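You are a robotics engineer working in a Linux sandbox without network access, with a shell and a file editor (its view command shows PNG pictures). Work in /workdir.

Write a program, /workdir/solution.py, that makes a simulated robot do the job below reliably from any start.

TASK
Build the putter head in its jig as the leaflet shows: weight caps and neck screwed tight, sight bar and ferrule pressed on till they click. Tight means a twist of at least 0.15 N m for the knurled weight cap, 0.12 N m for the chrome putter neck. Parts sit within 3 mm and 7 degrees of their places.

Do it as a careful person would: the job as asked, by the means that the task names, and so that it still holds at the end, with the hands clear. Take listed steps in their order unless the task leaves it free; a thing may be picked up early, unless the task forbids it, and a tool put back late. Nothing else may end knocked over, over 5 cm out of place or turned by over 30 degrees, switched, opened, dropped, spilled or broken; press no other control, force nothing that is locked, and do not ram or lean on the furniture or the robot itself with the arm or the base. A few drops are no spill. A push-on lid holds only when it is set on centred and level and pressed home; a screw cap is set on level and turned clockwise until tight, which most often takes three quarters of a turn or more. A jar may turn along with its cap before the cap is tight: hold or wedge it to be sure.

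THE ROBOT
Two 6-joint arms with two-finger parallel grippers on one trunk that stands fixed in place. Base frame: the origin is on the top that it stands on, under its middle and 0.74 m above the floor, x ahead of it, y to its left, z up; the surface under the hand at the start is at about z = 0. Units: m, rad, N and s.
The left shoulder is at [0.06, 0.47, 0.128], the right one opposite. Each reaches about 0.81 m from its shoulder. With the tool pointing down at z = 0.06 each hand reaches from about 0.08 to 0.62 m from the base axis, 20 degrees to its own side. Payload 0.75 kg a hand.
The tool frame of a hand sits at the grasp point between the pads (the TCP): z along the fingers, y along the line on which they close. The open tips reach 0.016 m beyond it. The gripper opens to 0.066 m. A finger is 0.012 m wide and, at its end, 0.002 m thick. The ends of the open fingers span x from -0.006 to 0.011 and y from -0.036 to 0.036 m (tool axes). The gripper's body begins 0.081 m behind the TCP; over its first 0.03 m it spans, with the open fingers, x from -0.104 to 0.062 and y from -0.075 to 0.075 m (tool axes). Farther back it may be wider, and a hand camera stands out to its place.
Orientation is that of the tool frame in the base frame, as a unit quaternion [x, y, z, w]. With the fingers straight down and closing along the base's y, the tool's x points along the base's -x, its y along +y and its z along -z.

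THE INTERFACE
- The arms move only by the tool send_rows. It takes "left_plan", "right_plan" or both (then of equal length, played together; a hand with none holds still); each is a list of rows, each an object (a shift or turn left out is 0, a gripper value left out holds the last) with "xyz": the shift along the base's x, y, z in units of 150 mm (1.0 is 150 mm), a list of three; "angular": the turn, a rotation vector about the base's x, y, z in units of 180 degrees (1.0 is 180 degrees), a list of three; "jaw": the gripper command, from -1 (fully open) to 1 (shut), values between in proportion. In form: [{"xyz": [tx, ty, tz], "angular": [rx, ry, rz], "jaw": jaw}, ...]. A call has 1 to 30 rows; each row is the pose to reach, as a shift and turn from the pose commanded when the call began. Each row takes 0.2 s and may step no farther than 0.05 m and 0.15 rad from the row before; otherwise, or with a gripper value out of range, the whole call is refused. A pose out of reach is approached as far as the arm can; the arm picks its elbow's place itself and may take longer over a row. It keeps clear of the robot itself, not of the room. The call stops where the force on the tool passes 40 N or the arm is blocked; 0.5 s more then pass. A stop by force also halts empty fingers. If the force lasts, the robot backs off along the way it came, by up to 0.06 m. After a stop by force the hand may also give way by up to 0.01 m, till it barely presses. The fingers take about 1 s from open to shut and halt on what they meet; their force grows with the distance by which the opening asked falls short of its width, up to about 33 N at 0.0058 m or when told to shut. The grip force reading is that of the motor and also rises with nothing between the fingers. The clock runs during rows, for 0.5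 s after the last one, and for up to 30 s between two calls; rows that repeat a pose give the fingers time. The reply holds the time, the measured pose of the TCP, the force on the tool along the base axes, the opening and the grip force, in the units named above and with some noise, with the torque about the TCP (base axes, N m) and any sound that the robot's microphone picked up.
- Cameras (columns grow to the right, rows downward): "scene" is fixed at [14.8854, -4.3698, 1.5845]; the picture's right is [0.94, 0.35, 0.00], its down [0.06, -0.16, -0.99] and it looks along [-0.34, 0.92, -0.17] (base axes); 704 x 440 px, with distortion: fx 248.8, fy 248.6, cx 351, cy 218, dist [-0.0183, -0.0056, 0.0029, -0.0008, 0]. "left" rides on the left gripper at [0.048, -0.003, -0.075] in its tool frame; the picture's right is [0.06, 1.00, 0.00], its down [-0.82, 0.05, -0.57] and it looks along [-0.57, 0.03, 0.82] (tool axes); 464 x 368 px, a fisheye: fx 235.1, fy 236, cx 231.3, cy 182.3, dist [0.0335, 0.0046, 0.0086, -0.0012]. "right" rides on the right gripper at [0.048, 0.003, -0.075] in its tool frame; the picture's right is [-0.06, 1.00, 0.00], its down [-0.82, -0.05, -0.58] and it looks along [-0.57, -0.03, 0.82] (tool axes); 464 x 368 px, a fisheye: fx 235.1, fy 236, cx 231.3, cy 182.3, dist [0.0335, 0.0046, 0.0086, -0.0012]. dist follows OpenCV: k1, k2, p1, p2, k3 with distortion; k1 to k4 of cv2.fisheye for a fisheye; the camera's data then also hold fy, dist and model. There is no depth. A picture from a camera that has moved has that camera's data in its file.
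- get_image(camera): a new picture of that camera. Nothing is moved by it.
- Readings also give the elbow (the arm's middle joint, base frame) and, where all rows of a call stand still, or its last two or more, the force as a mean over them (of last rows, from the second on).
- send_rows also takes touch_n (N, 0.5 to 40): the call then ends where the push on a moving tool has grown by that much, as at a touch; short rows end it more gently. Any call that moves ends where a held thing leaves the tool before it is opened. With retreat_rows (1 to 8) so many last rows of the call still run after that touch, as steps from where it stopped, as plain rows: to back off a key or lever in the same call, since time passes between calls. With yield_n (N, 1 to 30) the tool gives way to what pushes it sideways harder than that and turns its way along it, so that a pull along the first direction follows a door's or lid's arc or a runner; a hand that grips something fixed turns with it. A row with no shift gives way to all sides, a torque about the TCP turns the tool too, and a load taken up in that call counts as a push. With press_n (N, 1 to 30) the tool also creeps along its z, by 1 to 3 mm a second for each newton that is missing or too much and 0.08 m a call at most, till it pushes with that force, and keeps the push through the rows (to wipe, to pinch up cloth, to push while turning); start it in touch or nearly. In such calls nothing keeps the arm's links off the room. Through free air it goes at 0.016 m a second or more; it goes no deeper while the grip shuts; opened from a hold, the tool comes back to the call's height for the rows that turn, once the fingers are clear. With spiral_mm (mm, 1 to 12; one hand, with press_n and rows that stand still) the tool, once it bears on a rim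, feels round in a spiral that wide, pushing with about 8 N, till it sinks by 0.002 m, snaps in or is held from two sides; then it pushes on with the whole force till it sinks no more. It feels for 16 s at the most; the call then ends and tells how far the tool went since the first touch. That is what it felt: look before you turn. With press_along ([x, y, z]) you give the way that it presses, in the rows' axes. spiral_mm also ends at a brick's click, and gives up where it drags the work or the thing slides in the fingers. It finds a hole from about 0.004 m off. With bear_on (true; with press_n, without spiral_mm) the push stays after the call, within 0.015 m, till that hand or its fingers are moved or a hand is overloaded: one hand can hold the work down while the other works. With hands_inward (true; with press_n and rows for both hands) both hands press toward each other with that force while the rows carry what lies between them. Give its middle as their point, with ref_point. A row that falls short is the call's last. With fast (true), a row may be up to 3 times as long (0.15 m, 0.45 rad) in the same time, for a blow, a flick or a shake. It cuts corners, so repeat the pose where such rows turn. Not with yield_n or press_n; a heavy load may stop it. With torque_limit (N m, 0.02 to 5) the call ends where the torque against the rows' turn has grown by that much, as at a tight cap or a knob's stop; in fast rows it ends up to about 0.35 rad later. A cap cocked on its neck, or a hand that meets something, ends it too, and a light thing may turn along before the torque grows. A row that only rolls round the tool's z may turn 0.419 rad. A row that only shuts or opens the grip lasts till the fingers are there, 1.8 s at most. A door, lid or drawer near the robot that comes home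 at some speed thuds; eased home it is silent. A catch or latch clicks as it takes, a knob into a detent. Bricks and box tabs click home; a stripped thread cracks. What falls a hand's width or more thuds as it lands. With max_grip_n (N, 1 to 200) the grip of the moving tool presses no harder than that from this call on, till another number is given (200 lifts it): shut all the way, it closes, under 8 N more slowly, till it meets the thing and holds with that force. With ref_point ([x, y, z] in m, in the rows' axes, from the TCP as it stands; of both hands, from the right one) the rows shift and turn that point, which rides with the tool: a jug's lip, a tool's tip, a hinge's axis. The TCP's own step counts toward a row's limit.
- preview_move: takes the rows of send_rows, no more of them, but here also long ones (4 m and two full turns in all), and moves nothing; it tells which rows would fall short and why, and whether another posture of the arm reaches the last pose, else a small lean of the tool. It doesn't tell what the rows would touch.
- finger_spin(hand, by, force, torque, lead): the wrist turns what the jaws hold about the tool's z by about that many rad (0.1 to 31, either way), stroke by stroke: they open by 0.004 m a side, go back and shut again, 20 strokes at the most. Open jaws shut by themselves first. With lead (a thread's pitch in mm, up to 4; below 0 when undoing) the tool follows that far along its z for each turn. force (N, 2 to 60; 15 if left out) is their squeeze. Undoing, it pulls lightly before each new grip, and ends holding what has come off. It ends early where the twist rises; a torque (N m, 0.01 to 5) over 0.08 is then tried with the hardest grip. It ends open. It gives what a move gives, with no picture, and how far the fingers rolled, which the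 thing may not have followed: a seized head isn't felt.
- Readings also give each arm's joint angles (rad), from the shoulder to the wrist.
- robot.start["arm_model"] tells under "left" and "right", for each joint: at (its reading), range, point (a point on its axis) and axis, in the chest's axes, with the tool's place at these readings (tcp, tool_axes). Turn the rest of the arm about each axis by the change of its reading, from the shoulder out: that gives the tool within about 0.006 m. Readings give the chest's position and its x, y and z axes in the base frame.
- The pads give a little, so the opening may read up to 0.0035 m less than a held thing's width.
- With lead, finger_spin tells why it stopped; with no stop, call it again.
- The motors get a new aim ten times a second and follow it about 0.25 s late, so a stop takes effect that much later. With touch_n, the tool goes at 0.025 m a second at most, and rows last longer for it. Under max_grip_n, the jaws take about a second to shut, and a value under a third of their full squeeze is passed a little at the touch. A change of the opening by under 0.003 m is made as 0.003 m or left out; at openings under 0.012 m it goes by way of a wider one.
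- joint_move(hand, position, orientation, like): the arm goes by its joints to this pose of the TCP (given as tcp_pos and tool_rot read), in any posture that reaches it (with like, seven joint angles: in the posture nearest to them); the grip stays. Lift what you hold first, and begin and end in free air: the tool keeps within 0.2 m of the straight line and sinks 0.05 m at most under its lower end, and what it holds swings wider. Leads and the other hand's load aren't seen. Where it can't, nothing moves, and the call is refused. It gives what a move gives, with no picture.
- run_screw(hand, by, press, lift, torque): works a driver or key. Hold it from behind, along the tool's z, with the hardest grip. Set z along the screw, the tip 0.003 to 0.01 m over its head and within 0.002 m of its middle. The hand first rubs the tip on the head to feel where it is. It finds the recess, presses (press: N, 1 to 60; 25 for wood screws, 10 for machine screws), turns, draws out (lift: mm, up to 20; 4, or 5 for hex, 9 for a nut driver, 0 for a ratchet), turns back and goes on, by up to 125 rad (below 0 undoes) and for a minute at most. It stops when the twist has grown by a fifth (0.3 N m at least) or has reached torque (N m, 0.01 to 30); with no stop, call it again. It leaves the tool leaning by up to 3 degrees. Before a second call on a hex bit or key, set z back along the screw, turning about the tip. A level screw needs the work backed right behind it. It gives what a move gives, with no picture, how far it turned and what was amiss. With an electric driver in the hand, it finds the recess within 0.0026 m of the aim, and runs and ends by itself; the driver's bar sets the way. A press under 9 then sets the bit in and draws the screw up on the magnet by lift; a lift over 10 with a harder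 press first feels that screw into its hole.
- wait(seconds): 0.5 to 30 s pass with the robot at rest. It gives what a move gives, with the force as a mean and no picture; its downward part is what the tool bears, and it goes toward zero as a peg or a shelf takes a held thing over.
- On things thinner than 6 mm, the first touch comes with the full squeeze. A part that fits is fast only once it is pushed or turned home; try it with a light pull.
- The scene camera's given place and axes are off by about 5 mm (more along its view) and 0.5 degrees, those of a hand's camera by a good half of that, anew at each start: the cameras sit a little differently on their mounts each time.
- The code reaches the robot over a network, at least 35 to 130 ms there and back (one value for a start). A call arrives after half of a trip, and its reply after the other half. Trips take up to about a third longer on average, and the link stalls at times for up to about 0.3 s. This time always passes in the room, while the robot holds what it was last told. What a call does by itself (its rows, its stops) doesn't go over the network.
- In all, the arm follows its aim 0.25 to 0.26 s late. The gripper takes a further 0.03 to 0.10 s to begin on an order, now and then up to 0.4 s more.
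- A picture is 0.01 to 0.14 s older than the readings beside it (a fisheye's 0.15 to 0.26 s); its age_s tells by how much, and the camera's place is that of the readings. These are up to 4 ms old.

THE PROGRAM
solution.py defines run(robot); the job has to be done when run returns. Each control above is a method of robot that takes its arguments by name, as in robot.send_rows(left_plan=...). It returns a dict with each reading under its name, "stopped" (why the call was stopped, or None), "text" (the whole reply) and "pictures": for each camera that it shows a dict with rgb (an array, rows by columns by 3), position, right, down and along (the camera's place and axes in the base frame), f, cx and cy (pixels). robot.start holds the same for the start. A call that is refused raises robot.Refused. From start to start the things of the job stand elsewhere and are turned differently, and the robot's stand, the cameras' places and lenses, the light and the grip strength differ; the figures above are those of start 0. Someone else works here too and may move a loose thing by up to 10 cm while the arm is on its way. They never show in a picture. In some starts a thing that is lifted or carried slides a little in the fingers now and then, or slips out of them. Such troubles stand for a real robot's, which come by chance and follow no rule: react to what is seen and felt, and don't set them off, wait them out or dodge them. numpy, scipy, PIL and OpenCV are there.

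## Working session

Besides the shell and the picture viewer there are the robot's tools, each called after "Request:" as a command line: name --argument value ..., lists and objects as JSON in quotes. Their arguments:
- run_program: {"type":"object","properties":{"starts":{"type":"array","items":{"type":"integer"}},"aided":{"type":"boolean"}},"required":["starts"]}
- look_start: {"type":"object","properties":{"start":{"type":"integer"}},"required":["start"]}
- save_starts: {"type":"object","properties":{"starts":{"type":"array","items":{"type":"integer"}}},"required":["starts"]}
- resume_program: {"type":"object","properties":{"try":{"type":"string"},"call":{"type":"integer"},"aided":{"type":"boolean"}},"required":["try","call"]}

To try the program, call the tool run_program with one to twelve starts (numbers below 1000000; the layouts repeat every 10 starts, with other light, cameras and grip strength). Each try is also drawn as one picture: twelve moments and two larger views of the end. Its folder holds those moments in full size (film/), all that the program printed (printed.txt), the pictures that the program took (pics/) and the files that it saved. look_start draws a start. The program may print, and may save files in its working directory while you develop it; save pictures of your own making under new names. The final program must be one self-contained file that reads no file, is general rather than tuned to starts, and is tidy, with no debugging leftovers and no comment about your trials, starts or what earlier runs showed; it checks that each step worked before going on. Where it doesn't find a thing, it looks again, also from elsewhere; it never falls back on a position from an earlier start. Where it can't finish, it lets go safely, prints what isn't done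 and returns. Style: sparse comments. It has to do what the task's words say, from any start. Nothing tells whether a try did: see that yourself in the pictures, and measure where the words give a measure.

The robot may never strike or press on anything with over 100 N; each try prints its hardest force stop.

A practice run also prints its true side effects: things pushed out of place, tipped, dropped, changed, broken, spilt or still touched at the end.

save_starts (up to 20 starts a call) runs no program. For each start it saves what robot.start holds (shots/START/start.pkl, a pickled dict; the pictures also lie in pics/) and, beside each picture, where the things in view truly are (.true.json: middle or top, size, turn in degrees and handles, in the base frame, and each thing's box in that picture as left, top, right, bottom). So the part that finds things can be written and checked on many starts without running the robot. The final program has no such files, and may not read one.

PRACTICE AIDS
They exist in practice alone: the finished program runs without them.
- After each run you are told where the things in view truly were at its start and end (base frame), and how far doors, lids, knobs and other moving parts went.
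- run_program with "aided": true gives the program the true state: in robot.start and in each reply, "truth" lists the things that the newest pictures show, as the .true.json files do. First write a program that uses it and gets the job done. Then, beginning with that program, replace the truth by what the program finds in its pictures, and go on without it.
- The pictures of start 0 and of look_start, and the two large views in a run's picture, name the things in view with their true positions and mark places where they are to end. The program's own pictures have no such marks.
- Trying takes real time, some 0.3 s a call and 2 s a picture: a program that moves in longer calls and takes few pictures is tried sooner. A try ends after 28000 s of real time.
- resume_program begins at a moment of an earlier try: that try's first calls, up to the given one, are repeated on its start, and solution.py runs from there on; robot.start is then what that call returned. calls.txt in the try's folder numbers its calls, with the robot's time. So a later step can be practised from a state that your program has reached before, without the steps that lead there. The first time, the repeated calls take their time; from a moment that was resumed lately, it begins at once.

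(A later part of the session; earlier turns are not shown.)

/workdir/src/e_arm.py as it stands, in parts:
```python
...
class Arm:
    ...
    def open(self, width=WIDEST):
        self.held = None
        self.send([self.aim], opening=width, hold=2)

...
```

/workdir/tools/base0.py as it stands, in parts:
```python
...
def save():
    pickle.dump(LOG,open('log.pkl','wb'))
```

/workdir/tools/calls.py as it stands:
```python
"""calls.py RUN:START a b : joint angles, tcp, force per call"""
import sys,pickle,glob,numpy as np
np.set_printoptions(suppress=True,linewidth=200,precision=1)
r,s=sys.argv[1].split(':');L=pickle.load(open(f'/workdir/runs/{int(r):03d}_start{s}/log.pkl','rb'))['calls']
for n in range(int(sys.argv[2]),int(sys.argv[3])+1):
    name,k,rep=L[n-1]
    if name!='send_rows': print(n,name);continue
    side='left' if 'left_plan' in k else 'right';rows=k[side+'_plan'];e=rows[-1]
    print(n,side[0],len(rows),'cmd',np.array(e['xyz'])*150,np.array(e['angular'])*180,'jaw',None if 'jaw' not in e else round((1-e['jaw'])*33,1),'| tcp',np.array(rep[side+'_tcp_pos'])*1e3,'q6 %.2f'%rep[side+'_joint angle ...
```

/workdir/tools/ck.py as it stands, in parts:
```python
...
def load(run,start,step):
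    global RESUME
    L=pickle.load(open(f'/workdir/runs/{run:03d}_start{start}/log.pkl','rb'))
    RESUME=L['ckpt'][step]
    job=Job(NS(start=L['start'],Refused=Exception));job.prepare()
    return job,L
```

```bash
cd /workdir && ls runs/019_start206/pics | grep png | head -16 && python3 - <<'E'
from PIL import Image
import glob
fs=[f for f in sorted(glob.glob('runs/019_start206/pics/*.png')) if 'scene' not in f and '/000' not in f][:9]
W=Image.new('RGB',(464*3,368*3))
for k,f in enumerate(fs): W.paste(Image.open(f),(464*(k%3),368*(k//3)))
W.save('view/a.png')
E
grep "search.*jig" runs/019_start206/notes.txt | tail -16 | cut -c1-60; cat tools/ck.py; cat tools/fake.py
```

```text
000_left.png
000_right.png
000_scene.png
001_scene.png
006_right.png
009_right.png
012_right.png
015_right.png
021_left.png
024_left.png
027_left.png
030_left.png
036_right.png
039_right.png
041_right.png
049_right.png
#14 search 6 jig 0.16 (202.3 583.5 0.0 y178.5 t0.0)
#14 search 6 jig 0.18 (201.8 586.7 0.0 y-1.5 t0.0)
#14 search 6 jig 0.03 (197.1 583.2 0.0 y-120.4 t0.0)
#14 search 6 jig 0.03 (197.4 587.5 0.0 y63.2 t0.0)
#16 search 7 jig 0.26 (296.6 574.0 0.0 y-1.7 t0.0)
#16 search 7 jig 0.19 (294.3 575.1 0.0 y178.1 t0.0)
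#16 search 7 jig 0.27 (475.7 573.9 0.0 y-1.7 t0.0)
#16 search 7 jig 0.26 (477.8 574.4 0.0 y178.3 t0.0)
#18 search 8 jig 0.27 (467.0 577.3 0.0 y-1.7 t0.0)
#18 search 8 jig 0.29 (466.6 577.9 0.0 y178.3 t0.0)
#18 search 8 jig 0.11 (487.1 580.7 0.0 y88.3 t0.0)
#18 search 8 jig 0.12 (486.9 580.8 0.0 y-91.7 t0.0)
#20 search 9 jig 0.31 (310.3 592.3 0.0 y178.6 t0.0)
#20 search 9 jig 0.31 (310.0 592.6 0.0 y-1.4 t0.0)
#20 search 9 jig 0.20 (298.5 599.6 0.0 y88.4 t0.0)
#20 search 9 jig 0.20 (301.2 599.9 0.0 y-91.6 t0.0)
"""load(run,start,step) -> job restored from a checkpoint (no robot)"""
import sys,pickle,os,numpy as np
os.makedirs('/tmp/ck',exist_ok=True);os.chdir('/tmp/ck')
import glob
src=''.join(open(f).read() for f in sorted(glob.glob('/workdir/src/*.py')))+open('/workdir/tools/devtail.py').read()+"\nLAST=99\nRESUME=None\n"
open('/tmp/ck/sol.py','w').write(src)
exec(compile(src,'/tmp/ck/sol.py','exec'),globals())
from types import SimpleNamespace as NS
def load(run,start,step):
    global RESUME
    L=pickle.load(open(f'/workdir/runs/{run:03d}_start{start}/log.pkl','rb'))
    RESUME=L['ckpt'][step]
    job=Job(NS(start=L['start'],Refused=Exception));job.prepare()
    return job,L
"""Dry run with an ideal robot and a rendered world; catches crashes and shows the plans."""
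import sys,pickle,os,numpy as np
os.makedirs('/tmp/fake',exist_ok=True);os.chdir('/tmp/fake')
src=open('/workdir/solution.py').read()
g={};exec(compile(src,'solution.py','exec'),g)
from types import SimpleNamespace as NS
G=NS(**g);MM=1e-3
from scipy.spatial.transform import Rotation
class Fake:
    class Refused(Exception): pass
    def __init__(s,st):
        s.start=st;s.ch={k:G.Chain(st,k) for k in('left','right')}
        s.q={k:np.array(st[k+'_joint angles'])[G.Chain.JOINTS] for k in s.ch};s.w={k:0.066 for k in s.ch}
    def reply(s,text=''):
        r=dict(stopped=None,text=text)
        for k,c in s.ch.items():
            T=c.pose(s.q[k]);r[k+'_joint angles']=np.insert(s.q[k],2,0);r[k+'_tcp_pos']=T[:3,3];r[k+'_tool_rot']=Rotation.from_matrix(T[:3,:3]).as_quat()
            r[k+'_ft_force']=r[k+'_wrist_torque']=np.zeros(3);r[k+'_gripper_width']=s.w[k];r[k+'_gripper_force']=0
        return r
    def send_rows(s,left_plan=None,right_plan=None,**o):
        job=G.CELL[0];k='left' if left_plan else 'right';rows=left_plan or right_plan;arm=[a for a in job.arms if a.side==k][0]
        assert 1<=len(rows)<=30
        last=np.zeros(6)
        for r in rows:
            d=np.r_[np.array(r['xyz'])*.15,np.array(r['angular'])*np.pi]
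            assert np.linalg.norm(d[:3]-last[:3])<=.05 and np.linalg.norm(G.rotvec(G.rot(d[3:])@G.rot(last[3:]).T))<=.15;last=d
        aim=s.ch[k].solve(G.nudged(s.ch[k].pose(arm.aim),last),arm.aim)
        if aim is None: print('aim out of reach');aim=arm.aim
        q=aim-arm.sag(aim);q=aim-arm.sag(q);p=arm.play(q);s.q[k]=np.clip(s.q[k],q-p,q+p)
        if 'jaw' in rows[-1]:
            w=(1-rows[-1]['jaw'])/2*.066
            if w<1e-4 and G.CURRENT and G.CURRENT[0].distance(G.apply(arm.tool.T,G.TIPS-[0,0,.002]))<.002: w=G.GRIPS[G.CURRENT[0].name][0][2]*MM-.001
            s.w[k]=w
        r=s.reply();r['heard']='snap'
        if G.CURRENT and G.CURRENT[0].name in G.SCREWED and abs(last[5])>.09 and 'jaw' not in rows[-1] and arm.width<.026 and not arm.held:
            s.turned=getattr(s,'turned',0)+abs(last[5])
        if getattr(s,'turned',0)>7: r[k+'_wrist_torque']=np.array([0,0,.4])
        if arm.held: s.turned=0
        return r
    def wait(s,**o): return s.reply()
    def get_image(s,camera):
        job=G.CELL[0];pic=dict(s.start['pictures'][camera])
        if camera=='scene': return dict(pictures={camera:pic},text='',stopped=None)
        arm=[a for a in job.arms if a.side==camera][0];v=G.View(pic,arm.camera);h,w=pic['rgb'].shape[:2]
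        uv=np.stack(np.meshgrid(np.arange(w),np.arange(h)),-1).reshape(-1,2).astype(float)
        col=v.predict(job.scene(arm),uv)[0];col[col[:,0]<0]=150
        pic['rgb']=G.cv2.GaussianBlur(col.reshape(h,w,3).astype(np.float32),(0,0),.7).astype(np.uint8)
        return dict(pictures={camera:pic},text='',stopped=None)
for n in sys.argv[1:]:
    for k in ('CELL','CALLS','DONE'): g[k].clear()
    g['run'](Fake(pickle.load(open(f'/workdir/shots/{n}/start.pkl','rb'))))
```

View /workdir/view/a.png

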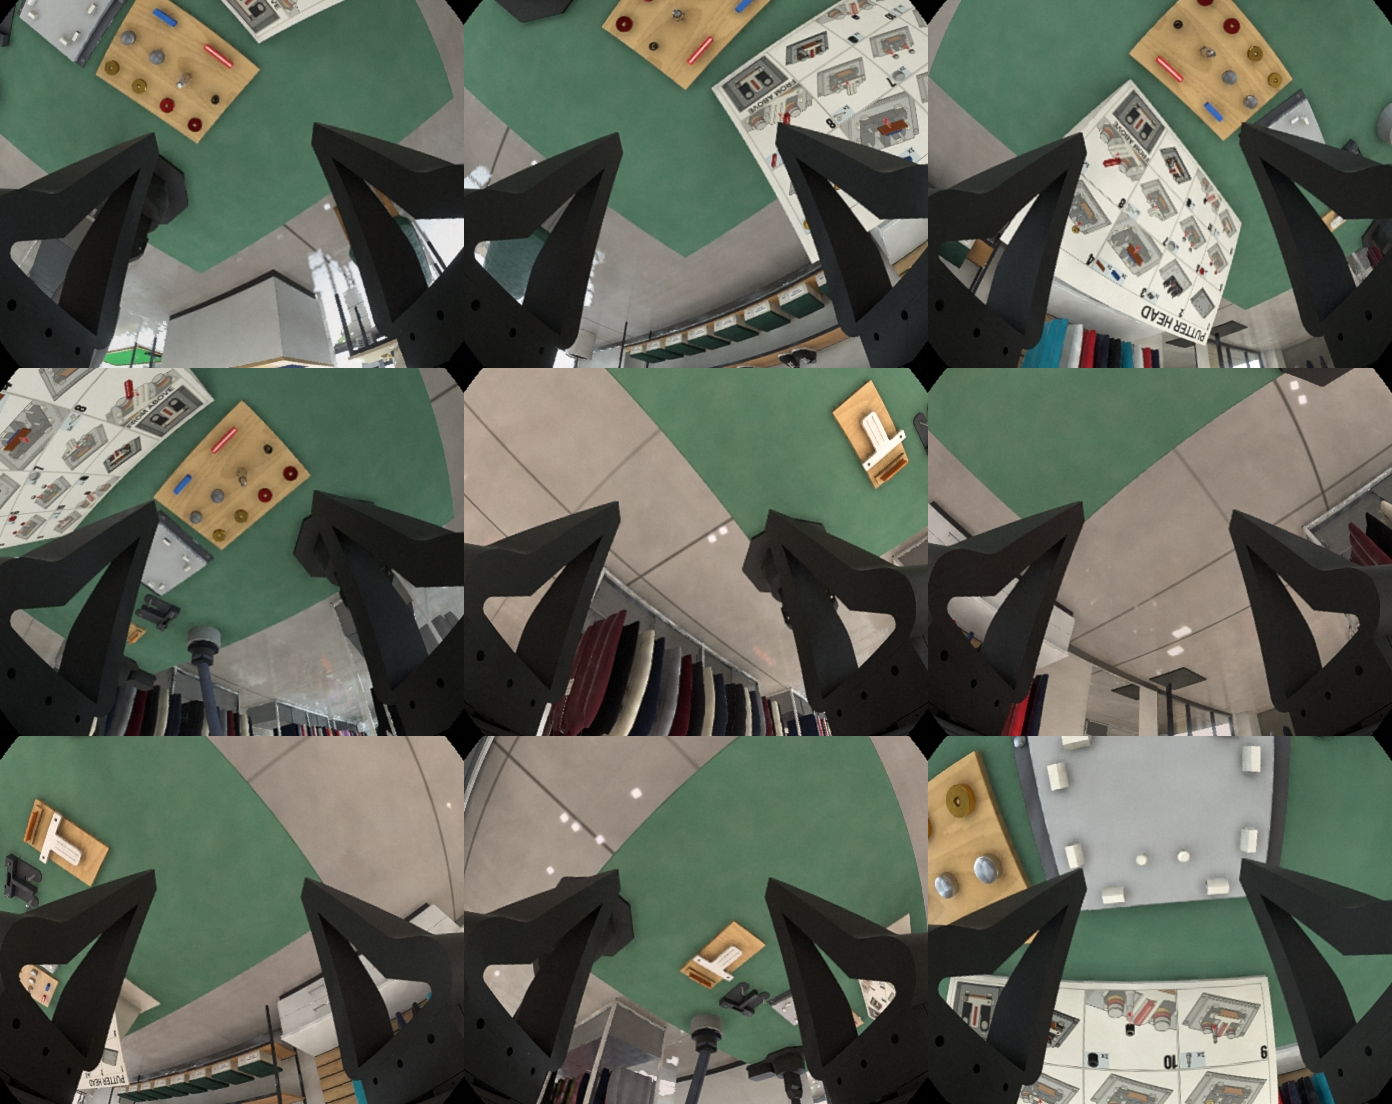

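```bash
cd /workdir && awk '/STEP 9/,0' runs/019_start200/notes.txt | grep -v "steer\|route" | cut -c1-170 | awk '/STEP 10/{f=1} f' | head -64; python3 - <<'E'
import pickle,glob,numpy as np
P=[]
for f in glob.glob('shots/*/start.pkl'):
    d=pickle.load(open(f,'rb'));P.append(np.r_[d['left_tcp_pos'],d['right_tcp_pos']])
P=np.array(P);print(P.min(0),P.max(0));print((P[:,1]<0.3).sum(),len(P))
E
grep "search" runs/017_start0/notes.txt | awk '{v=($4=="peg"||$4=="plate")?$6:$5; if(v>0.42)print}' | cut -c1-60
```

```text
#681 === STEP 10 sight bar
#681 plan sight bar (0, 0) left lean 28 w 54.00 True (398.1 202.4 30.9 y-25.1 t28.0) (359.1 -114.4 62.9 y-89.5 t28.0)
#684 orient left peg board 0.58 [-0.71 1.41 -0.67 | 0.08 -0.02 -0.06] global [-0.71 1.41 -0.67 | 0.08 -0.02 -0.06]
#684 locate sight bar 0.48 [0.21 -22.55 0.00 | 0.00 -0.00 0.35]
#686 orient left peg board 0.69 [0.01 -0.09 -0.27 | -0.07 0.01 0.01] global [-0.60 1.25 -0.89 | 0.00 -0.01 -0.04]
#686 locate sight bar 0.50 [-1.28 -0.16 -0.00 | -0.00 -0.00 -0.74]
#692 TROUBLE sight bar Lost("the fingers don't get round the sight bar")
#696 orient left peg board 0.90 [-0.27 0.62 0.77 | 0.08 0.05 0.04] global [-0.80 1.78 -0.08 | 0.08 0.04 0.00]
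#696   rank sight bar (0, 0) (419.8 168.9 8.0 y155.0 t0.0) [419.84 168.94  13.1 ] [0.97] 0
#696   rank sight bar (0, 0) (419.8 168.9 8.0 y-25.0 t0.0) [419.83 168.92  13.1 ] [0.96] 0
#696   rank sight bar (0, 0) (424.2 178.3 8.0 y155.0 t0.0) [424.19 178.26  13.1 ] [0.52] 0
#696   rank sight bar (0, 90) (415.2 171.0 13.0 y-24.9 t90.0) [419.82 168.89  13.  ] [0.74] 0
#696   rank sight bar (0, 90) (424.2 167.0 13.0 y155.2 t90.0) [419.55 169.13  13.  ] [0.74] 0
#696   rank sight bar (0, 90) (408.1 155.7 13.0 y-24.7 t90.0) [412.72 153.57  13.  ] [0.27] 0
#696   rank sight bar (0, -90) (415.2 171.1 13.0 y155.1 t90.0) [419.86 168.98  13.  ] [0.74] 0
#696   rank sight bar (0, -90) (424.1 166.9 13.0 y-24.8 t90.0) [419.5  169.08  13.  ] [0.74] 0
#696   rank sight bar (0, -90) (409.1 158.0 13.0 y155.2 t90.0) [413.73 155.84  13.  ] [0.3] 0
#696   rank sight bar (0, 180) (419.8 169.1 18.2 y155.2 t0.0) [419.8  169.08  13.1 ] [0.74] 0
#696   rank sight bar (0, 180) (419.8 169.1 18.2 y-24.9 t0.0) [419.78 169.05  13.1 ] [0.73] 0
#696   rank sight bar (0, 180) (424.9 180.2 18.2 y154.8 t0.0) [424.95 180.19  13.1 ] [0.35] 0
#699 orient left peg board 0.86 [0.55 -1.50 0.34 | -0.07 0.18 0.05] global [-0.24 0.25 0.24 | 0.01 0.22 0.05]
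#699   rank sight bar (0, 0) (419.8 168.8 8.0 y154.9 t0.0) [419.79 168.83  13.1 ] [0.86, 0.97] 0
#699   rank sight bar (0, 0) (419.8 168.9 8.0 y-25.1 t0.0) [419.82 168.88  13.1 ] [0.87, 0.96] 0
#699   rank sight bar (0, 0) (425.4 180.8 8.0 y154.8 t0.0) [425.44 180.83  13.1 ] [0.37, 0.43] 0
#699   rank sight bar (0, 90) (415.6 170.8 13.0 y-24.5 t90.0) [420.21 168.72  13.  ] [0.57, 0.73] 0
#699   rank sight bar (0, 90) (424.5 166.7 13.0 y155.3 t90.0) [419.82 168.86  13.  ] [0.61, 0.74] 0
#699   rank sight bar (0, 90) (418.0 152.9 13.0 y154.7 t90.0) [413.38 155.09  13.  ] [0.21, 0.31] 0
#699   rank sight bar (0, -90) (415.5 170.8 13.0 y155.3 t90.0) [420.18 168.65  13.  ] [0.57, 0.74] 0
#699   rank sight bar (0, -90) (424.5 166.8 13.0 y-24.7 t90.0) [419.88 168.96  13.  ] [0.6, 0.73] 0
#699   rank sight bar (0, -90) (417.9 152.8 13.0 y-25.4 t90.0) [413.26 154.95  13.  ] [0.21, 0.31] 0
#699   rank sight bar (0, 180) (419.9 168.8 18.2 y155.2 t0.0) [419.88 168.76  13.1 ] [0.61, 0.73] 0
#699   rank sight bar (0, 180) (419.9 168.8 18.2 y-24.7 t0.0) [419.92 168.79  13.1 ] [0.6, 0.73] 0
#699   rank sight bar (0, 180) (414.3 156.9 18.2 y154.4 t0.0) [414.26 156.94  13.1 ] [0.24, 0.31] 0
#699   rank sight bar (0, 0) (419.8 168.8 8.0 y154.8 t0.0) [419.79 168.83  13.1 ] [0.86, 0.97] 0
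#699   rank sight bar (0, 0) (419.8 168.9 8.0 y-25.0 t0.0) [419.83 168.88  13.1 ] [0.86, 0.96] 0
#699   rank sight bar (0, -90) (415.5 170.8 13.0 y155.3 t90.0) [420.18 168.65  13.  ] [0.57, 0.74] 0
#699 find sight bar 0.91 (0, 0) (419.8 168.9 8.0 y-25.1 t0.0)
#699 plan sight bar (0, 0) left lean 35 w 54.00 True (413.4 171.9 30.6 y-25.1 t35.0) (359.0 -112.4 62.6 y-89.5 t35.0)
#701 orient left peg board 0.86 [-0.36 0.91 -0.76 | -0.01 -0.27 0.03] global [-0.64 1.15 -0.50 | 0.01 -0.06 0.08]
#701 locate sight bar 0.91 [0.01 -0.06 -0.00 | -0.00 0.00 -0.03]
#703 orient left peg board 0.81 [0.22 -0.15 -0.23 | 0.02 -0.03 -0.04] global [-0.33 0.94 -0.69 | 0.02 -0.10 0.04]
#703 locate sight bar 0.86 [0.10 -0.08 -0.00 | -0.00 0.00 0.02]
#710 shut 52.60 [-0.8  1.3  0.3]
#711 orient left peg board 0.56 [1.39 -0.78 -2.31 | -0.41 -0.47 -0.07] global [1.14 0.12 -2.97 | -0.39 -0.57 -0.03]
#711 locate sight bar 0.71 [0.47 -0.13 0.00 | -0.00 -0.00 -0.95]
#711  in hand vs plan [0.01 0.93 -2.75 | 0.20 0.61 -0.27]
#715 orient left jig 0.69 [-0.44 0.72 -0.08 | -0.16 -0.19 0.08] global [-0.44 0.72 -0.08 | -0.16 -0.19 0.08]
#715  frame 0.66 (-0.5 5.1 14.0 y-0.0 t0.0)
#715 hold sight bar 0.70 [-0.06 0.07 -0.02 | 0.00 -1.29 0.01] 52.60
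#717 orient left jig 0.65 [-0.51 0.39 -0.01 | 0.13 -0.10 -0.06] global [-0.91 1.06 -0.07 | -0.02 -0.28 0.01]
#717  frame 0.58 (-0.5 5.1 14.0 y-0.0 t0.0)
#717 hold sight bar 0.64 [-0.17 0.08 -0.16 | 0.03 -2.30 -0.05] 52.60
#719 orient left jig 0.62 [-0.01 -0.43 -0.52 | -0.11 -0.08 0.02] global [-0.85 0.60 -0.60 | -0.13 -0.36 0.03]
#719  frame 0.59 (-0.6 5.1 14.0 y-0.0 t0.0)
#719 hold sight bar 0.67 [-0.02 0.05 0.02 | 0.00 -0.20 -0.00] 52.60
#725 PROBE sight bar [0.00 0.00 0.00 | 0.00 0.00 0.00] -> [0.06 -0.87 1.97 | -0.44 -0.05 -0.24] [-5.7 10.1  4.9]
#726  push 8 4.00 [ 1.3 -1.2  7.5] 52.60
#727  push 13 1.87 [ 0.6 -0.6 10.6] 52.90
#728  push 19 0.18 [  6.4 -11.8  17.9] 52.80
#729  push 26 -2.38 [ 0.5 -0.8 23.5] 52.80
#736 PROBE sight bar [0.72 0.00 0.00 | 0.00 0.00 0.00] -> [-0.33 -0.14 -2.63 | 0.18 0.31 -0.02] [-2.3  5.1  2.9]
#737  push 8 -0.68 [-2.1  1.2  4.4] 52.80
#738  push 13 -0.97 [-1.2 -1.1  8.8] 52.80
#739  push 19 -1.97 [ 3.6 -8.3 18.2] 52.80
[ 0.2871 -0.0107  0.2017  0.2529 -0.4895  0.2126] [ 0.3966  0.4704  0.2947  0.3924 -0.0961  0.342 ]
19 44
#4 search 2 jig 0.90 (373.5 -130.8 0.0 y87.9 t0.0)
#4 search 2 jig 0.65 (372.5 -130.4 0.0 y-92.1 t0.0)
#4 search 2 frame 0.74 (361.9 -313.9 0.0 y99.9 t0.0)
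#4 search 2 plate rest 0.89 (301.1 -484.5 0.0 y63.8 t0.0)
#4 search 2 plate rest 0.48 (298.6 -484.5 0.0 y-115.6 t0.0)
#6 search 3 jig 0.92 (375.7 -128.9 0.0 y87.9 t0.0)
#6 search 3 jig 0.68 (375.1 -128.9 0.0 y-92.1 t0.0)
#6 search 3 frame 0.82 (364.0 -311.0 0.0 y99.9 t0.0)
#6 search 3 peg board 0.54 (449.8 115.0 0.0 y62.4 t0.0)
#6 search 3 peg board 0.52 (453.1 114.8 0.0 y-117.5 t0.0)
#6 search 3 plate rest 0.88 (302.8 -485.7 0.0 y63.8 t0.0)
#6 search 3 plate rest 0.47 (300.9 -483.5 0.0 y-115.8 t0.0)
#8 search 4 jig 0.89 (376.3 -125.5 0.0 y88.0 t0.0)
#8 search 4 jig 0.64 (373.3 -126.2 0.0 y-92.0 t0.0)
#8 search 4 peg board 0.70 (449.6 116.6 0.0 y62.5 t0.0)
#8 search 4 peg board 0.53 (448.1 117.6 0.0 y-117.5 t0.0)
#10 search 5 jig 0.88 (372.1 -129.8 0.0 y87.9 t0.0)
#10 search 5 jig 0.59 (370.4 -130.1 0.0 y-92.2 t0.0)
#10 search 5 frame 0.65 (366.1 -312.2 0.0 y99.6 t0.0)
#10 search 5 peg board 0.45 (446.2 112.7 0.0 y62.4 t0.0)
#10 search 5 plate rest 0.86 (302.2 -485.8 0.0 y63.7 t0.0)
#15 search 6 peg board 0.77 (434.3 121.5 0.0 y64.6 t0.0)
#15 search 6 peg board 0.43 (435.9 121.4 0.0 y-115.4 t0.0)
#17 search 7 jig 0.51 (372.6 -130.6 0.0 y-89.8 t0.0)
#17 search 7 jig 0.79 (367.9 -126.3 0.0 y90.3 t0.0)
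#17 search 7 frame 0.66 (358.0 -302.0 0.0 y101.9 t0.0)
#17 search 7 frame 0.46 (370.1 -309.4 0.0 y-78.9 t0.0)
#17 search 7 peg board 0.90 (434.4 120.8 0.0 y64.7 t0.0)
#17 search 7 peg board 0.51 (436.3 120.8 0.0 y-115.3 t0.0)
#19 search 8 jig 0.58 (373.6 -125.4 0.0 y-90.0 t0.0)
#19 search 8 jig 0.89 (369.2 -125.9 0.0 y90.0 t0.0)
#19 search 8 frame 0.79 (362.0 -304.9 0.0 y101.9 t0.0)
#19 search 8 peg board 0.85 (432.0 119.6 0.0 y64.6 t0.0)
#19 search 8 peg board 0.47 (434.1 118.9 0.0 y-115.4 t0.0)
#19 search 8 plate rest 0.83 (311.9 -481.1 0.0 y65.2 t0.0)
#21 search 9 jig 0.57 (375.3 -128.9 0.0 y-90.2 t0.0)
#21 search 9 jig 0.80 (368.5 -125.9 0.0 y90.2 t0.0)
```

```bash
cd /workdir && awk '/STEP 10/,0' runs/019_start200/notes.txt | grep -v "steer\|route\|orient\|rank\| frame " | cut -c1-150 | sed -n '22,200p' | awk '/PROBE/{print $1,$5,$6,"->",$13,$14,$15,$17,$18,$19;next} /push/{printf "   push %s:%s",$3,$4;next} {print}' | head -110; python3 tools/snaps.py 19:200 711r,719r,719,742r 2 3 110 60 370 260
```

```text
   push 8:-0.68   push 13:-0.97   push 19:-1.97   push 26:-2.27#743 hold sight bar 0.27 [-4.47 0.22 -6.56 | -0.04 9.01 0.07] 52.80
#743  slid? 0.55 [-4.85 0.04 -5.98 | -0.05 14.86 0.08]
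#748 [-0.72 -0.00 -> [-1.94 -1.14 4.47 -0.35 0.25 -0.08]
#749  WIGGLE (1, 3) [5.24 0.41 4.36 | -0.70 0.41 0.73] [-2.3  3.8  7.6]
#756 [0.36 0.63 -> [3.93 0.51 4.12 -0.22 0.03 0.29]
#759 hold sight bar 0.55 [1.11 0.02 0.94 | 0.12 5.15 -0.19] 52.80
#763 [-0.36 -0.63 -> [-0.25 -2.05 2.37 -0.43 0.49 -0.25]
#764  WIGGLE (1, 3) [-0.09 -4.54 2.64 | -0.95 0.58 0.06] [ 1.1 -0.9  8.5]
#780 [-0.36 0.62 -> [-0.31 -0.42 2.38 -0.31 -0.06 -0.06]
#781  WIGGLE (1, 3) [0.40 -0.62 2.52 | -0.46 0.02 -0.33] [-0.2  1.7  9.7]
#782  WIGGLE (3, 4.5) [0.53 -0.71 2.37 | -0.29 -0.00 -0.07] [-0.6  1.7  9.9]
#785 hold sight bar 0.63 [-0.02 -0.00 -0.01 | 0.18 -0.06 -0.27] 52.90
#793 [0.36 -0.62 -> [1.45 -1.70 2.79 -0.72 0.81 0.67]
#794  WIGGLE (1, 3) [2.52 -2.97 3.11 | -1.12 1.24 0.66] [ 0.9 -0.1  9.8]
#802 [1.44 0.01 -> [1.60 -0.39 2.98 -0.42 0.53 0.06]
#803  WIGGLE (1, 3) [2.98 -2.43 2.75 | -0.76 0.75 0.42] [-0.7 -0.6  8.6]
#806 hold sight bar 0.40 [0.01 -0.01 0.01 | 0.03 -0.33 -0.04] 52.80
#806  slid? 0.63 [4.19 0.00 5.41 | 0.04 8.14 -0.06]
#811 [-1.44 -0.01 -> [-2.90 2.13 -2.55 0.46 0.15 -0.69]
   push 8:-0.60   push 13:-0.42   push 19:-0.41   push 26:-0.34#824 [1.09 0.64 -> [2.44 0.19 -2.67 -0.23 0.08 0.30]
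   push 8:-0.61   push 13:-0.89   push 19:-0.98   push 26:-1.15#831 hold sight bar 0.48 [-0.01 -0.00 -0.01 | 0.05 0.27 -0.10] 52.80
#836 [-1.09 -0.64 -> [-0.94 -0.56 -2.75 0.17 0.67 0.45]
   push 8:-0.71   push 13:-0.86   push 19:-0.72   push 26:-0.89#848 [1.10 -0.62 -> [-0.83 -0.35 -2.51 0.01 0.13 -0.50]
   push 8:-0.46   push 13:-0.53   push 19:-0.53   push 26:-0.51#855 hold sight bar 0.45 [0.00 -0.00 0.00 | 0.04 0.03 -0.07] 52.80
#863 [-1.10 0.62 -> [1.01 0.66 -1.55 -0.10 0.73 0.86]
   push 8:-0.36   push 13:-0.31   push 19:-0.53   push 26:-0.38#874 [-0.01 1.26 -> [-0.33 1.97 -2.50 -0.32 0.40 0.13]
   push 8:-0.39   push 13:-0.45   push 19:-0.47   push 26:-0.51#881 hold sight bar 0.49 [-0.00 -0.00 -0.00 | 0.02 -0.10 -0.03] 52.80
#890 [0.01 -1.26 -> [0.42 -0.73 -2.51 0.40 -0.02 -0.04]
   push 8:-0.51   push 13:-0.50   push 19:-0.38   push 26:-0.34#896 TROUBLE sight bar Failed("the sight bar doesn't go into its place")
#899 hold sight bar 0.41 [0.25 -0.00 0.14 | 0.01 1.26 -0.01] 52.80
#899  slid? 0.39 [0.26 -0.00 0.19 | 0.01 1.94 -0.02]
#901 set down [1.90 -2.91 0.12 | -0.80 -0.04 -0.23]
#906 plan sight bar (0, 0) left lean 35 w 54.00 True (261.9 124.1 22.6 y-90.1 t35.0) (359.1 -112.7 62.6 y-89.8 t35.0)
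#908 locate sight bar 0.58 [-0.13 -5.10 -0.00 | 0.00 -0.00 -0.74]
#910 locate sight bar 0.48 [0.04 0.13 -0.00 | 0.00 0.00 0.02]
#915 shut 52.80 [-0.6  0.4 -0.7]
#916 locate sight bar 0.45 [0.64 -0.22 -0.00 | 0.00 -0.00 -0.71]
#916  in hand vs plan [0.65 0.18 -0.09 | 0.45 -0.07 0.63]
#920 hold sight bar 0.40 [-0.01 0.07 0.03 | -0.00 1.03 0.01] 52.80
#920  slid? 0.47 [-2.15 -0.00 4.60 | 0.06 1.62 -0.14]
#922 hold sight bar 0.42 [0.18 -0.04 0.22 | 0.05 1.41 -0.09] 52.80
#922  slid? 0.50 [-2.75 -0.00 5.61 | 0.10 -0.05 -0.21]
#924 hold sight bar 0.38 [0.04 0.00 -0.07 | 0.05 -0.03 -0.10] 52.80
#924  slid? 0.39 [0.28 -0.02 -0.49 | 0.08 0.06 -0.15]
#930 [0.00 0.00 -> [-0.56 0.60 -1.64 0.73 -0.29 -0.45]
   push 8:0.69   push 13:0.66   push 19:0.23   push 26:-3.65#942 [0.72 0.01 -> [1.21 -0.11 -1.68 -0.20 -0.02 0.01]
   push 8:-3.32#946 hold sight bar 0.21 [0.43 -0.01 0.51 | 0.00 2.33 -0.01] 52.80
#946  slid? 0.22 [0.31 -0.00 1.26 | 0.05 6.24 -0.09]
#956 [-0.72 -0.01 -> [-1.24 0.12 -1.15 -0.07 0.50 -0.08]
   push 8:-1.97   push 13:-2.59#974 [0.36 0.63 -> [0.62 0.78 -1.96 0.32 -0.57 -0.03]
   push 8:-3.20#978 hold sight bar 0.18 [0.51 -0.01 0.61 | 0.00 2.50 -0.01] 52.80
#978  slid? 0.40 [-5.98 0.07 -5.79 | 0.31 -14.80 -0.55]
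#984 [-0.36 -0.63 -> [-0.29 -1.97 1.61 -0.87 0.39 0.06]
   push 8:3.97   push 13:3.64   push 19:3.52   push 26:3.08#997 [-0.36 0.62 -> [0.35 -1.17 1.41 0.27 -0.54 0.08]
   push 8:3.41   push 13:3.44   push 19:3.69   push 26:2.03#1004 hold sight bar 0.22 [-0.22 0.06 -0.52 | 0.01 -3.97 -0.03] 52.90
#1004  slid? 0.24 [0.56 0.04 -1.96 | 0.07 -5.61 -0.14]
#1012 [0.36 -0.62 -> [0.97 -1.82 0.57 -0.05 0.02 0.09]
   push 8:2.91   push 13:2.78   push 19:2.53   push 26:2.38#1024 [1.44 0.01 -> [1.06 -0.61 -0.08 -0.09 0.01 0.06]
   push 8:2.18   push 13:2.17   push 19:2.17   push 26:2.19#1031 hold sight bar 0.20 [-0.80 0.07 -1.63 | 0.03 -4.87 -0.06] 52.80
#1031  slid? 0.29 [-1.25 0.05 -1.77 | 0.29 -8.80 -0.46]
#1036 [-1.44 -0.01 -> [-2.57 -2.15 0.10 -0.27 0.09 -0.31]
   push 8:2.33   push 13:2.27   push 19:2.17   push 26:1.86#1047 [1.09 0.64 -> [7.67 5.55 0.54 0.66 0.13 0.71]
#1050 hold sight bar 0.15 [0.05 -0.02 0.11 | 0.04 1.17 -0.06] 52.80
#1050  slid? 0.16 [0.43 0.00 -0.04 | 0.11 2.98 -0.20]
#1055 [-1.09 -0.64 -> [-2.88 -2.30 -0.16 -0.22 0.16 -0.12]
   push 8:2.18   push 13:2.06   push 19:1.72   push 26:1.68#1066 [1.10 -0.62 -> [1.64 -1.62 -0.05 -0.22 0.02 0.06]
   push 8:2.31   push 13:1.99   push 19:1.92   push 26:2.05#1073 hold sight bar 0.18 [-0.07 0.06 -0.12 | 0.06 0.97 -0.11] 52.80
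#1073  slid? 0.30 [-0.70 0.01 -3.14 | 0.27 -9.94 -0.44]
#1080 [-1.10 0.62 -> [0.39 0.24 1.50 -0.01 0.11 0.04]
   push 8:3.49   push 13:2.36   push 19:2.17   push 26:2.10#1091 [-0.01 1.26 -> [-1.00 1.92 0.93 0.30 -0.11 -0.13]
   push 8:2.63   push 13:2.40   push 19:2.41   push 26:2.07#1098 hold sight bar 0.18 [-0.34 0.03 -0.74 | 0.03 1.56 -0.06] 52.80
#1098  slid? 0.29 [-2.17 -0.02 -1.28 | 0.13 -8.49 -0.22]
#1105 [0.01 -1.26 -> [0.48 -1.92 0.21 0.15 -0.30 0.05]
   push 8:2.47   push 13:2.37   push 19:2.22   push 26:2.13#1111 TROUBLE sight bar Failed("the sight bar doesn't go into its place")
#1115 hold sight bar 0.17 [-0.30 0.07 -0.55 | 0.06 1.93 -0.10] 52.80
#1115  slid? 0.32 [-1.06 0.01 -4.06 | 0.24 -11.15 -0.37]
#1117 set down [1.03 -3.08 3.05 | -1.03 0.14 0.15]
#1122 plan sight bar (0, 0) left lean 35 w 54.00 True (221.0 184.0 22.6 y-89.6 t35.0) (359.0 -112.3 62.6 y-89.7 t35.0)
#1124 locate sight bar 0.57 [-1.33 -7.76 -0.00 | 0.00 0.00 1.18]
#1126 locate sight bar 0.49 [-0.58 0.48 -0.00 | 0.00 0.00 0.03]
#1136 shut 52.60 [0.4 1.3 1.2]
#1137 locate sight bar 0.39 [-0.04 -0.46 -0.00 | 0.00 -0.00 -0.63]
#1137  in hand vs plan [0.66 -2.43 0.22 | 0.29 0.03 -0.09]
#1141 hold sight bar 0.36 [-0.00 0.04 0.06 | -0.00 2.57 0.00] 52.60
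#1141  slid? 0.47 [-2.80 0.02 5.27 | -0.03 1.32 0.08]
#1143 hold sight bar 0.36 [0.06 -0.03 0.06 | -0.03 0.12 0.06] 52.60
#1143  slid? 0.42 [2.69 0.20 -4.76 | -0.04 1.49 0.07]
#1145 hold sight bar 0.24 [0.06 0.00 0.06 | -0.00 0.81 0.00] 52.60
#1145  slid? 0.41 [4.23 -0.00 2.21 | -0.01 -18.92 0.01]
#1145 TROUBLE sight bar Failed("the left arm can't reach")
#1148 hold sight bar 0.32 [-0.29 0.00 -0.72 | 0.00 -4.18 -0.00] 52.60
#1148  slid? 0.53 [-8.06 0.11 4.39 | -0.03 12.12 0.06]
#1150 set down [0.89 -0.25 -3.38 | -0.03 -0.05 0.13]
#1155 plan sight bar (0, 0) left lean 35 w 54.00 True (260.9 126.8 22.6 y-89.9 t35.0) (358.9 -112.3 62.6 y-89.5 t35.0)
#1157 locate sight bar 0.57 [2.05 5.46 -0.00 | 0.00 0.00 -0.01]
#1159 locate sight bar 0.44 [-0.04 1.12 -0.00 | 0.00 0.00 -0.09]
#1162 shut 52.60 [ 0.3 -0.3  4.6]
#1163 locate sight bar 0.43 [0.26 -1.45 -0.00 | 0.00 -0.00 -0.01]
#1163  in hand vs plan [-1.42 -0.08 0.78 | 0.34 0.41 0.05]Traceback (most recent call last):
  File "/workdir/tools/snaps.py", line 27, in <module>
    raw=n.endswith('r');s=S[int(n.rstrip('r'))];v,kit,scene,tool=restore(d,s)
                          ~^^^^^^^^^^^^^^^^^^^^
KeyError: 742
```

```bash
cd /workdir && python3 tools/snaps.py 19:200 684r,711,719r,719,743r,743,759r,908r,924r 3 2 110 60 370 260; python3 tools/calls.py 19:200 718 732 | cut -c1-170; grep "plan sight bar" runs/019_start*/notes.txt runs/017_start*/notes.txt | cut -c6-130 | awk '!s[substr($1,1,12)]++'
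```

```text
718 l 2 cmd [-0.9 -1.2 -6.6] [2.2 0.  0.1] jaw None | tcp [ 353.2 -120.    63.8] q6 -0.68 w 52.6 F [-7.1 11.3 -0.6] Tz -0.06  
719 get_image
720 l 3 cmd [1.1 1.9 6.3] [-0.5  0.1  0.1] jaw None | tcp [ 353.2 -120.1   62.7] q6 -0.68 w 52.6 F [-0.6  1.4 -1.3] Tz 0.00  
721 l 2 cmd [-0.2 -0.4  0.3] [-0.  -0.  -0.1] jaw None | tcp [ 353.1 -120.1   62.8] q6 -0.68 w 52.6 F [ 1.2 -0.8 -1.4] Tz -0.02  
722 l 2 cmd [ 0.2 -0.5  0.5] [-0.2 -0.   0. ] jaw None | tcp [ 353.2 -120.2   65. ] q6 -0.68 w 52.6 F [-2.9  6.5 -1.6] Tz -0.01  
723 l 3 cmd [ -0.1   1.4 -10.6] [ 1.   0.3 -0.1] jaw None | tcp [ 353.2 -120.3   63. ] q6 -0.68 w 52.6 F [-3.2  3.9  1.3] Tz 0.06  
724 l 3 cmd [-0.6 -0.3  8.6] [-0.6 -0.1 -0.1] jaw None | tcp [ 352.3 -119.8   62.8] q6 -0.68 w 52.6 F [ 0.   1.7 -0.6] Tz -0.06  
725 l 5 cmd [ -0.4   1.2 -16.4] [ 1.2  0.6 -0. ] jaw None | tcp [ 352.5 -120.7   62.7] q6 -0.69 w 52.6 F [-5.7 10.1  4.9] Tz -0.01  
726 l 4 cmd [-1.3  5.6 -6.6] [ 1.8 -0.  -0.6] jaw None | tcp [ 352.3 -120.1   62.3] q6 -0.69 w 52.6 F [ 1.3 -1.2  7.5] Tz 0.06  
727 l 4 cmd [ -1.6   5.7 -14.3] [ 2.2  0.2 -0.6] jaw None | tcp [ 351.8 -117.1   60.3] q6 -0.69 w 52.9 F [ 0.6 -0.6 10.6] Tz 0.04  
728 l 5 cmd [ -2.4   9.5 -17.9] [ 3.3  0.6 -0.6] jaw None | tcp [ 352.  -115.1   58.8] q6 -0.69 w 52.8 F [  6.4 -11.8  17.9] Tz 0.01  
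729 l 5 cmd [ -2.4   9.9 -19.6] [ 3.4  0.5 -0.6] jaw None | tcp [ 351.9 -109.8   56.3] q6 -0.69 w 52.8 F [ 0.5 -0.8 23.5] Tz 0.16  
730 l 7 cmd [  8.2 -21.9  67.9] [-8.3 -3.1  0.7] jaw None | tcp [ 351.4 -109.7   56.5] q6 -0.69 w 52.8 F [ 3.4 -3.1 -0.1] Tz 0.00  
731 l 5 cmd [ 0.7 -1.1 20.6] [-1.1 -0.3  0.3] jaw None | tcp [ 350.6 -109.4   63.3] q6 -0.68 w 52.8 F [ 1.4 -0.2 -4.1] Tz -0.05  
732 l 4 cmd [  1.9  -6.3 -24.7] [-1.5  2.   1.9] jaw None | tcp [ 351.5 -119.2   60.5] q6 -0.68 w 52.8 F [-3.3  6.2  0.5] Tz -0.10  
019_start200/notes.txt:#681 plan sight bar (0, 0) left lean 28 w 54.00 True (398.1 202.4 30.9 y-25.1 t28.0) (359.1 -114.4 62.
019_start201/notes.txt:#598 plan sight bar (0, 0) right lean 0 w 10.00 True (374.8 -467.6 29.1 y83.1 t0.0) (301.0 -127.8 61.1
019_start202/notes.txt:#617 plan sight bar (0, 0) right lean 0 w 10.00 True (361.8 -444.2 29.1 y102.9 t0.0) (254.7 -128.2 61.
019_start203/notes.txt:#612 plan sight bar (0, 0) right lean 0 w 10.00 True (381.3 -406.0 29.1 y90.7 t0.0) (300.4 -128.3 61.1
019_start204/notes.txt:#594 plan sight bar (0, 0) right lean 0 w 10.00 True (314.1 -422.7 29.1 y91.8 t0.0) (301.8 -131.0 61.2
019_start205/notes.txt:#604 plan sight bar (0, 0) right lean 0 w 10.00 True (352.3 -422.4 29.1 y89.2 t0.0) (303.7 -129.8 61.1
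019_start207/notes.txt:#584 plan sight bar (0, 0) right lean 0 w 10.00 True (405.4 -407.1 29.1 y103.2 t0.0) (300.0 -131.0 61.
019_start208/notes.txt:#579 plan sight bar (0, 0) right lean 0 w 10.00 True (358.2 -412.0 29.1 y107.0 t0.0) (299.7 -130.3 61.
019_start209/notes.txt:#545 plan sight bar (0, 0) right lean 0 w 10.00 True (321.5 -447.0 29.1 y84.2 t0.0) (300.2 -130.9 61.1
019_start210/notes.txt:#593 plan sight bar (0, 0) left lean 28 w 54.00 True (398.5 201.5 30.9 y-25.1 t28.0) (359.5 -114.3 62.
019_start212/notes.txt:#557 plan sight bar (0, 0) right lean 0 w 10.00 True (362.0 -443.5 29.1 y103.2 t0.0) (253.3 -127.8 61.
017_start0/notes.txt:#601 plan sight bar (0, 0) left lean 28 w 54.00 True (398.7 201.3 30.9 y-24.8 t28.0) (359.7 -114.4 62.9 
017_start100/notes.txt:#601 plan sight bar (0, 0) left lean 28 w 54.00 True (398.8 202.1 30.9 y-25.2 t28.0) (360.4 -114.0 62.
017_start101/notes.txt:#629 plan sight bar (0, 0) right lean 0 w 10.00 True (375.8 -467.3 29.1 y83.3 t0.0) (300.8 -126.7 61.2
017_start102/notes.txt:#572 plan sight bar (0, 0) right lean 0 w 10.00 True (362.3 -442.6 29.1 y103.3 t0.0) (253.2 -126.3 61.
017_start103/notes.txt:#543 plan sight bar (0, 0) right lean 0 w 10.00 True (381.7 -406.9 29.1 y90.7 t0.0) (301.0 -129.5 61.1
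017_start104/notes.txt:#536 plan sight bar (0, 0) right lean 0 w 10.00 True (314.0 -422.5 29.1 y92.0 t0.0) (301.1 -130.7 61.1
017_start105/notes.txt:#551 plan sight bar (0, 0) right lean 0 w 10.00 True (351.6 -421.5 29.1 y89.4 t0.0) (303.0 -129.8 61.1
017_start106/notes.txt:#583 plan sight bar (0, 0) right lean 0 w 10.00 True (381.0 -404.6 29.1 y95.6 t0.0) (303.5 -129.7 61.1
017_start107/notes.txt:#568 plan sight bar (0, 0) right lean 0 w 10.00 True (405.4 -406.1 29.1 y103.3 t0.0) (299.7 -129.8 61.
017_start108/notes.txt:#547 plan sight bar (0, 0) right lean 0 w 10.00 True (358.6 -412.9 29.1 y106.8 t0.0) (301.3 -131.6 61.
017_start109/notes.txt:#538 plan sight bar (0, 0) right lean 0 w 10.00 True (321.0 -446.0 29.1 y84.2 t0.0) (299.4 -129.7 61.1
017_start110/notes.txt:#571 plan sight bar (0, 0) left lean 28 w 54.00 True (398.2 200.7 30.9 y-24.8 t28.0) (360.1 -114.4 62.
```

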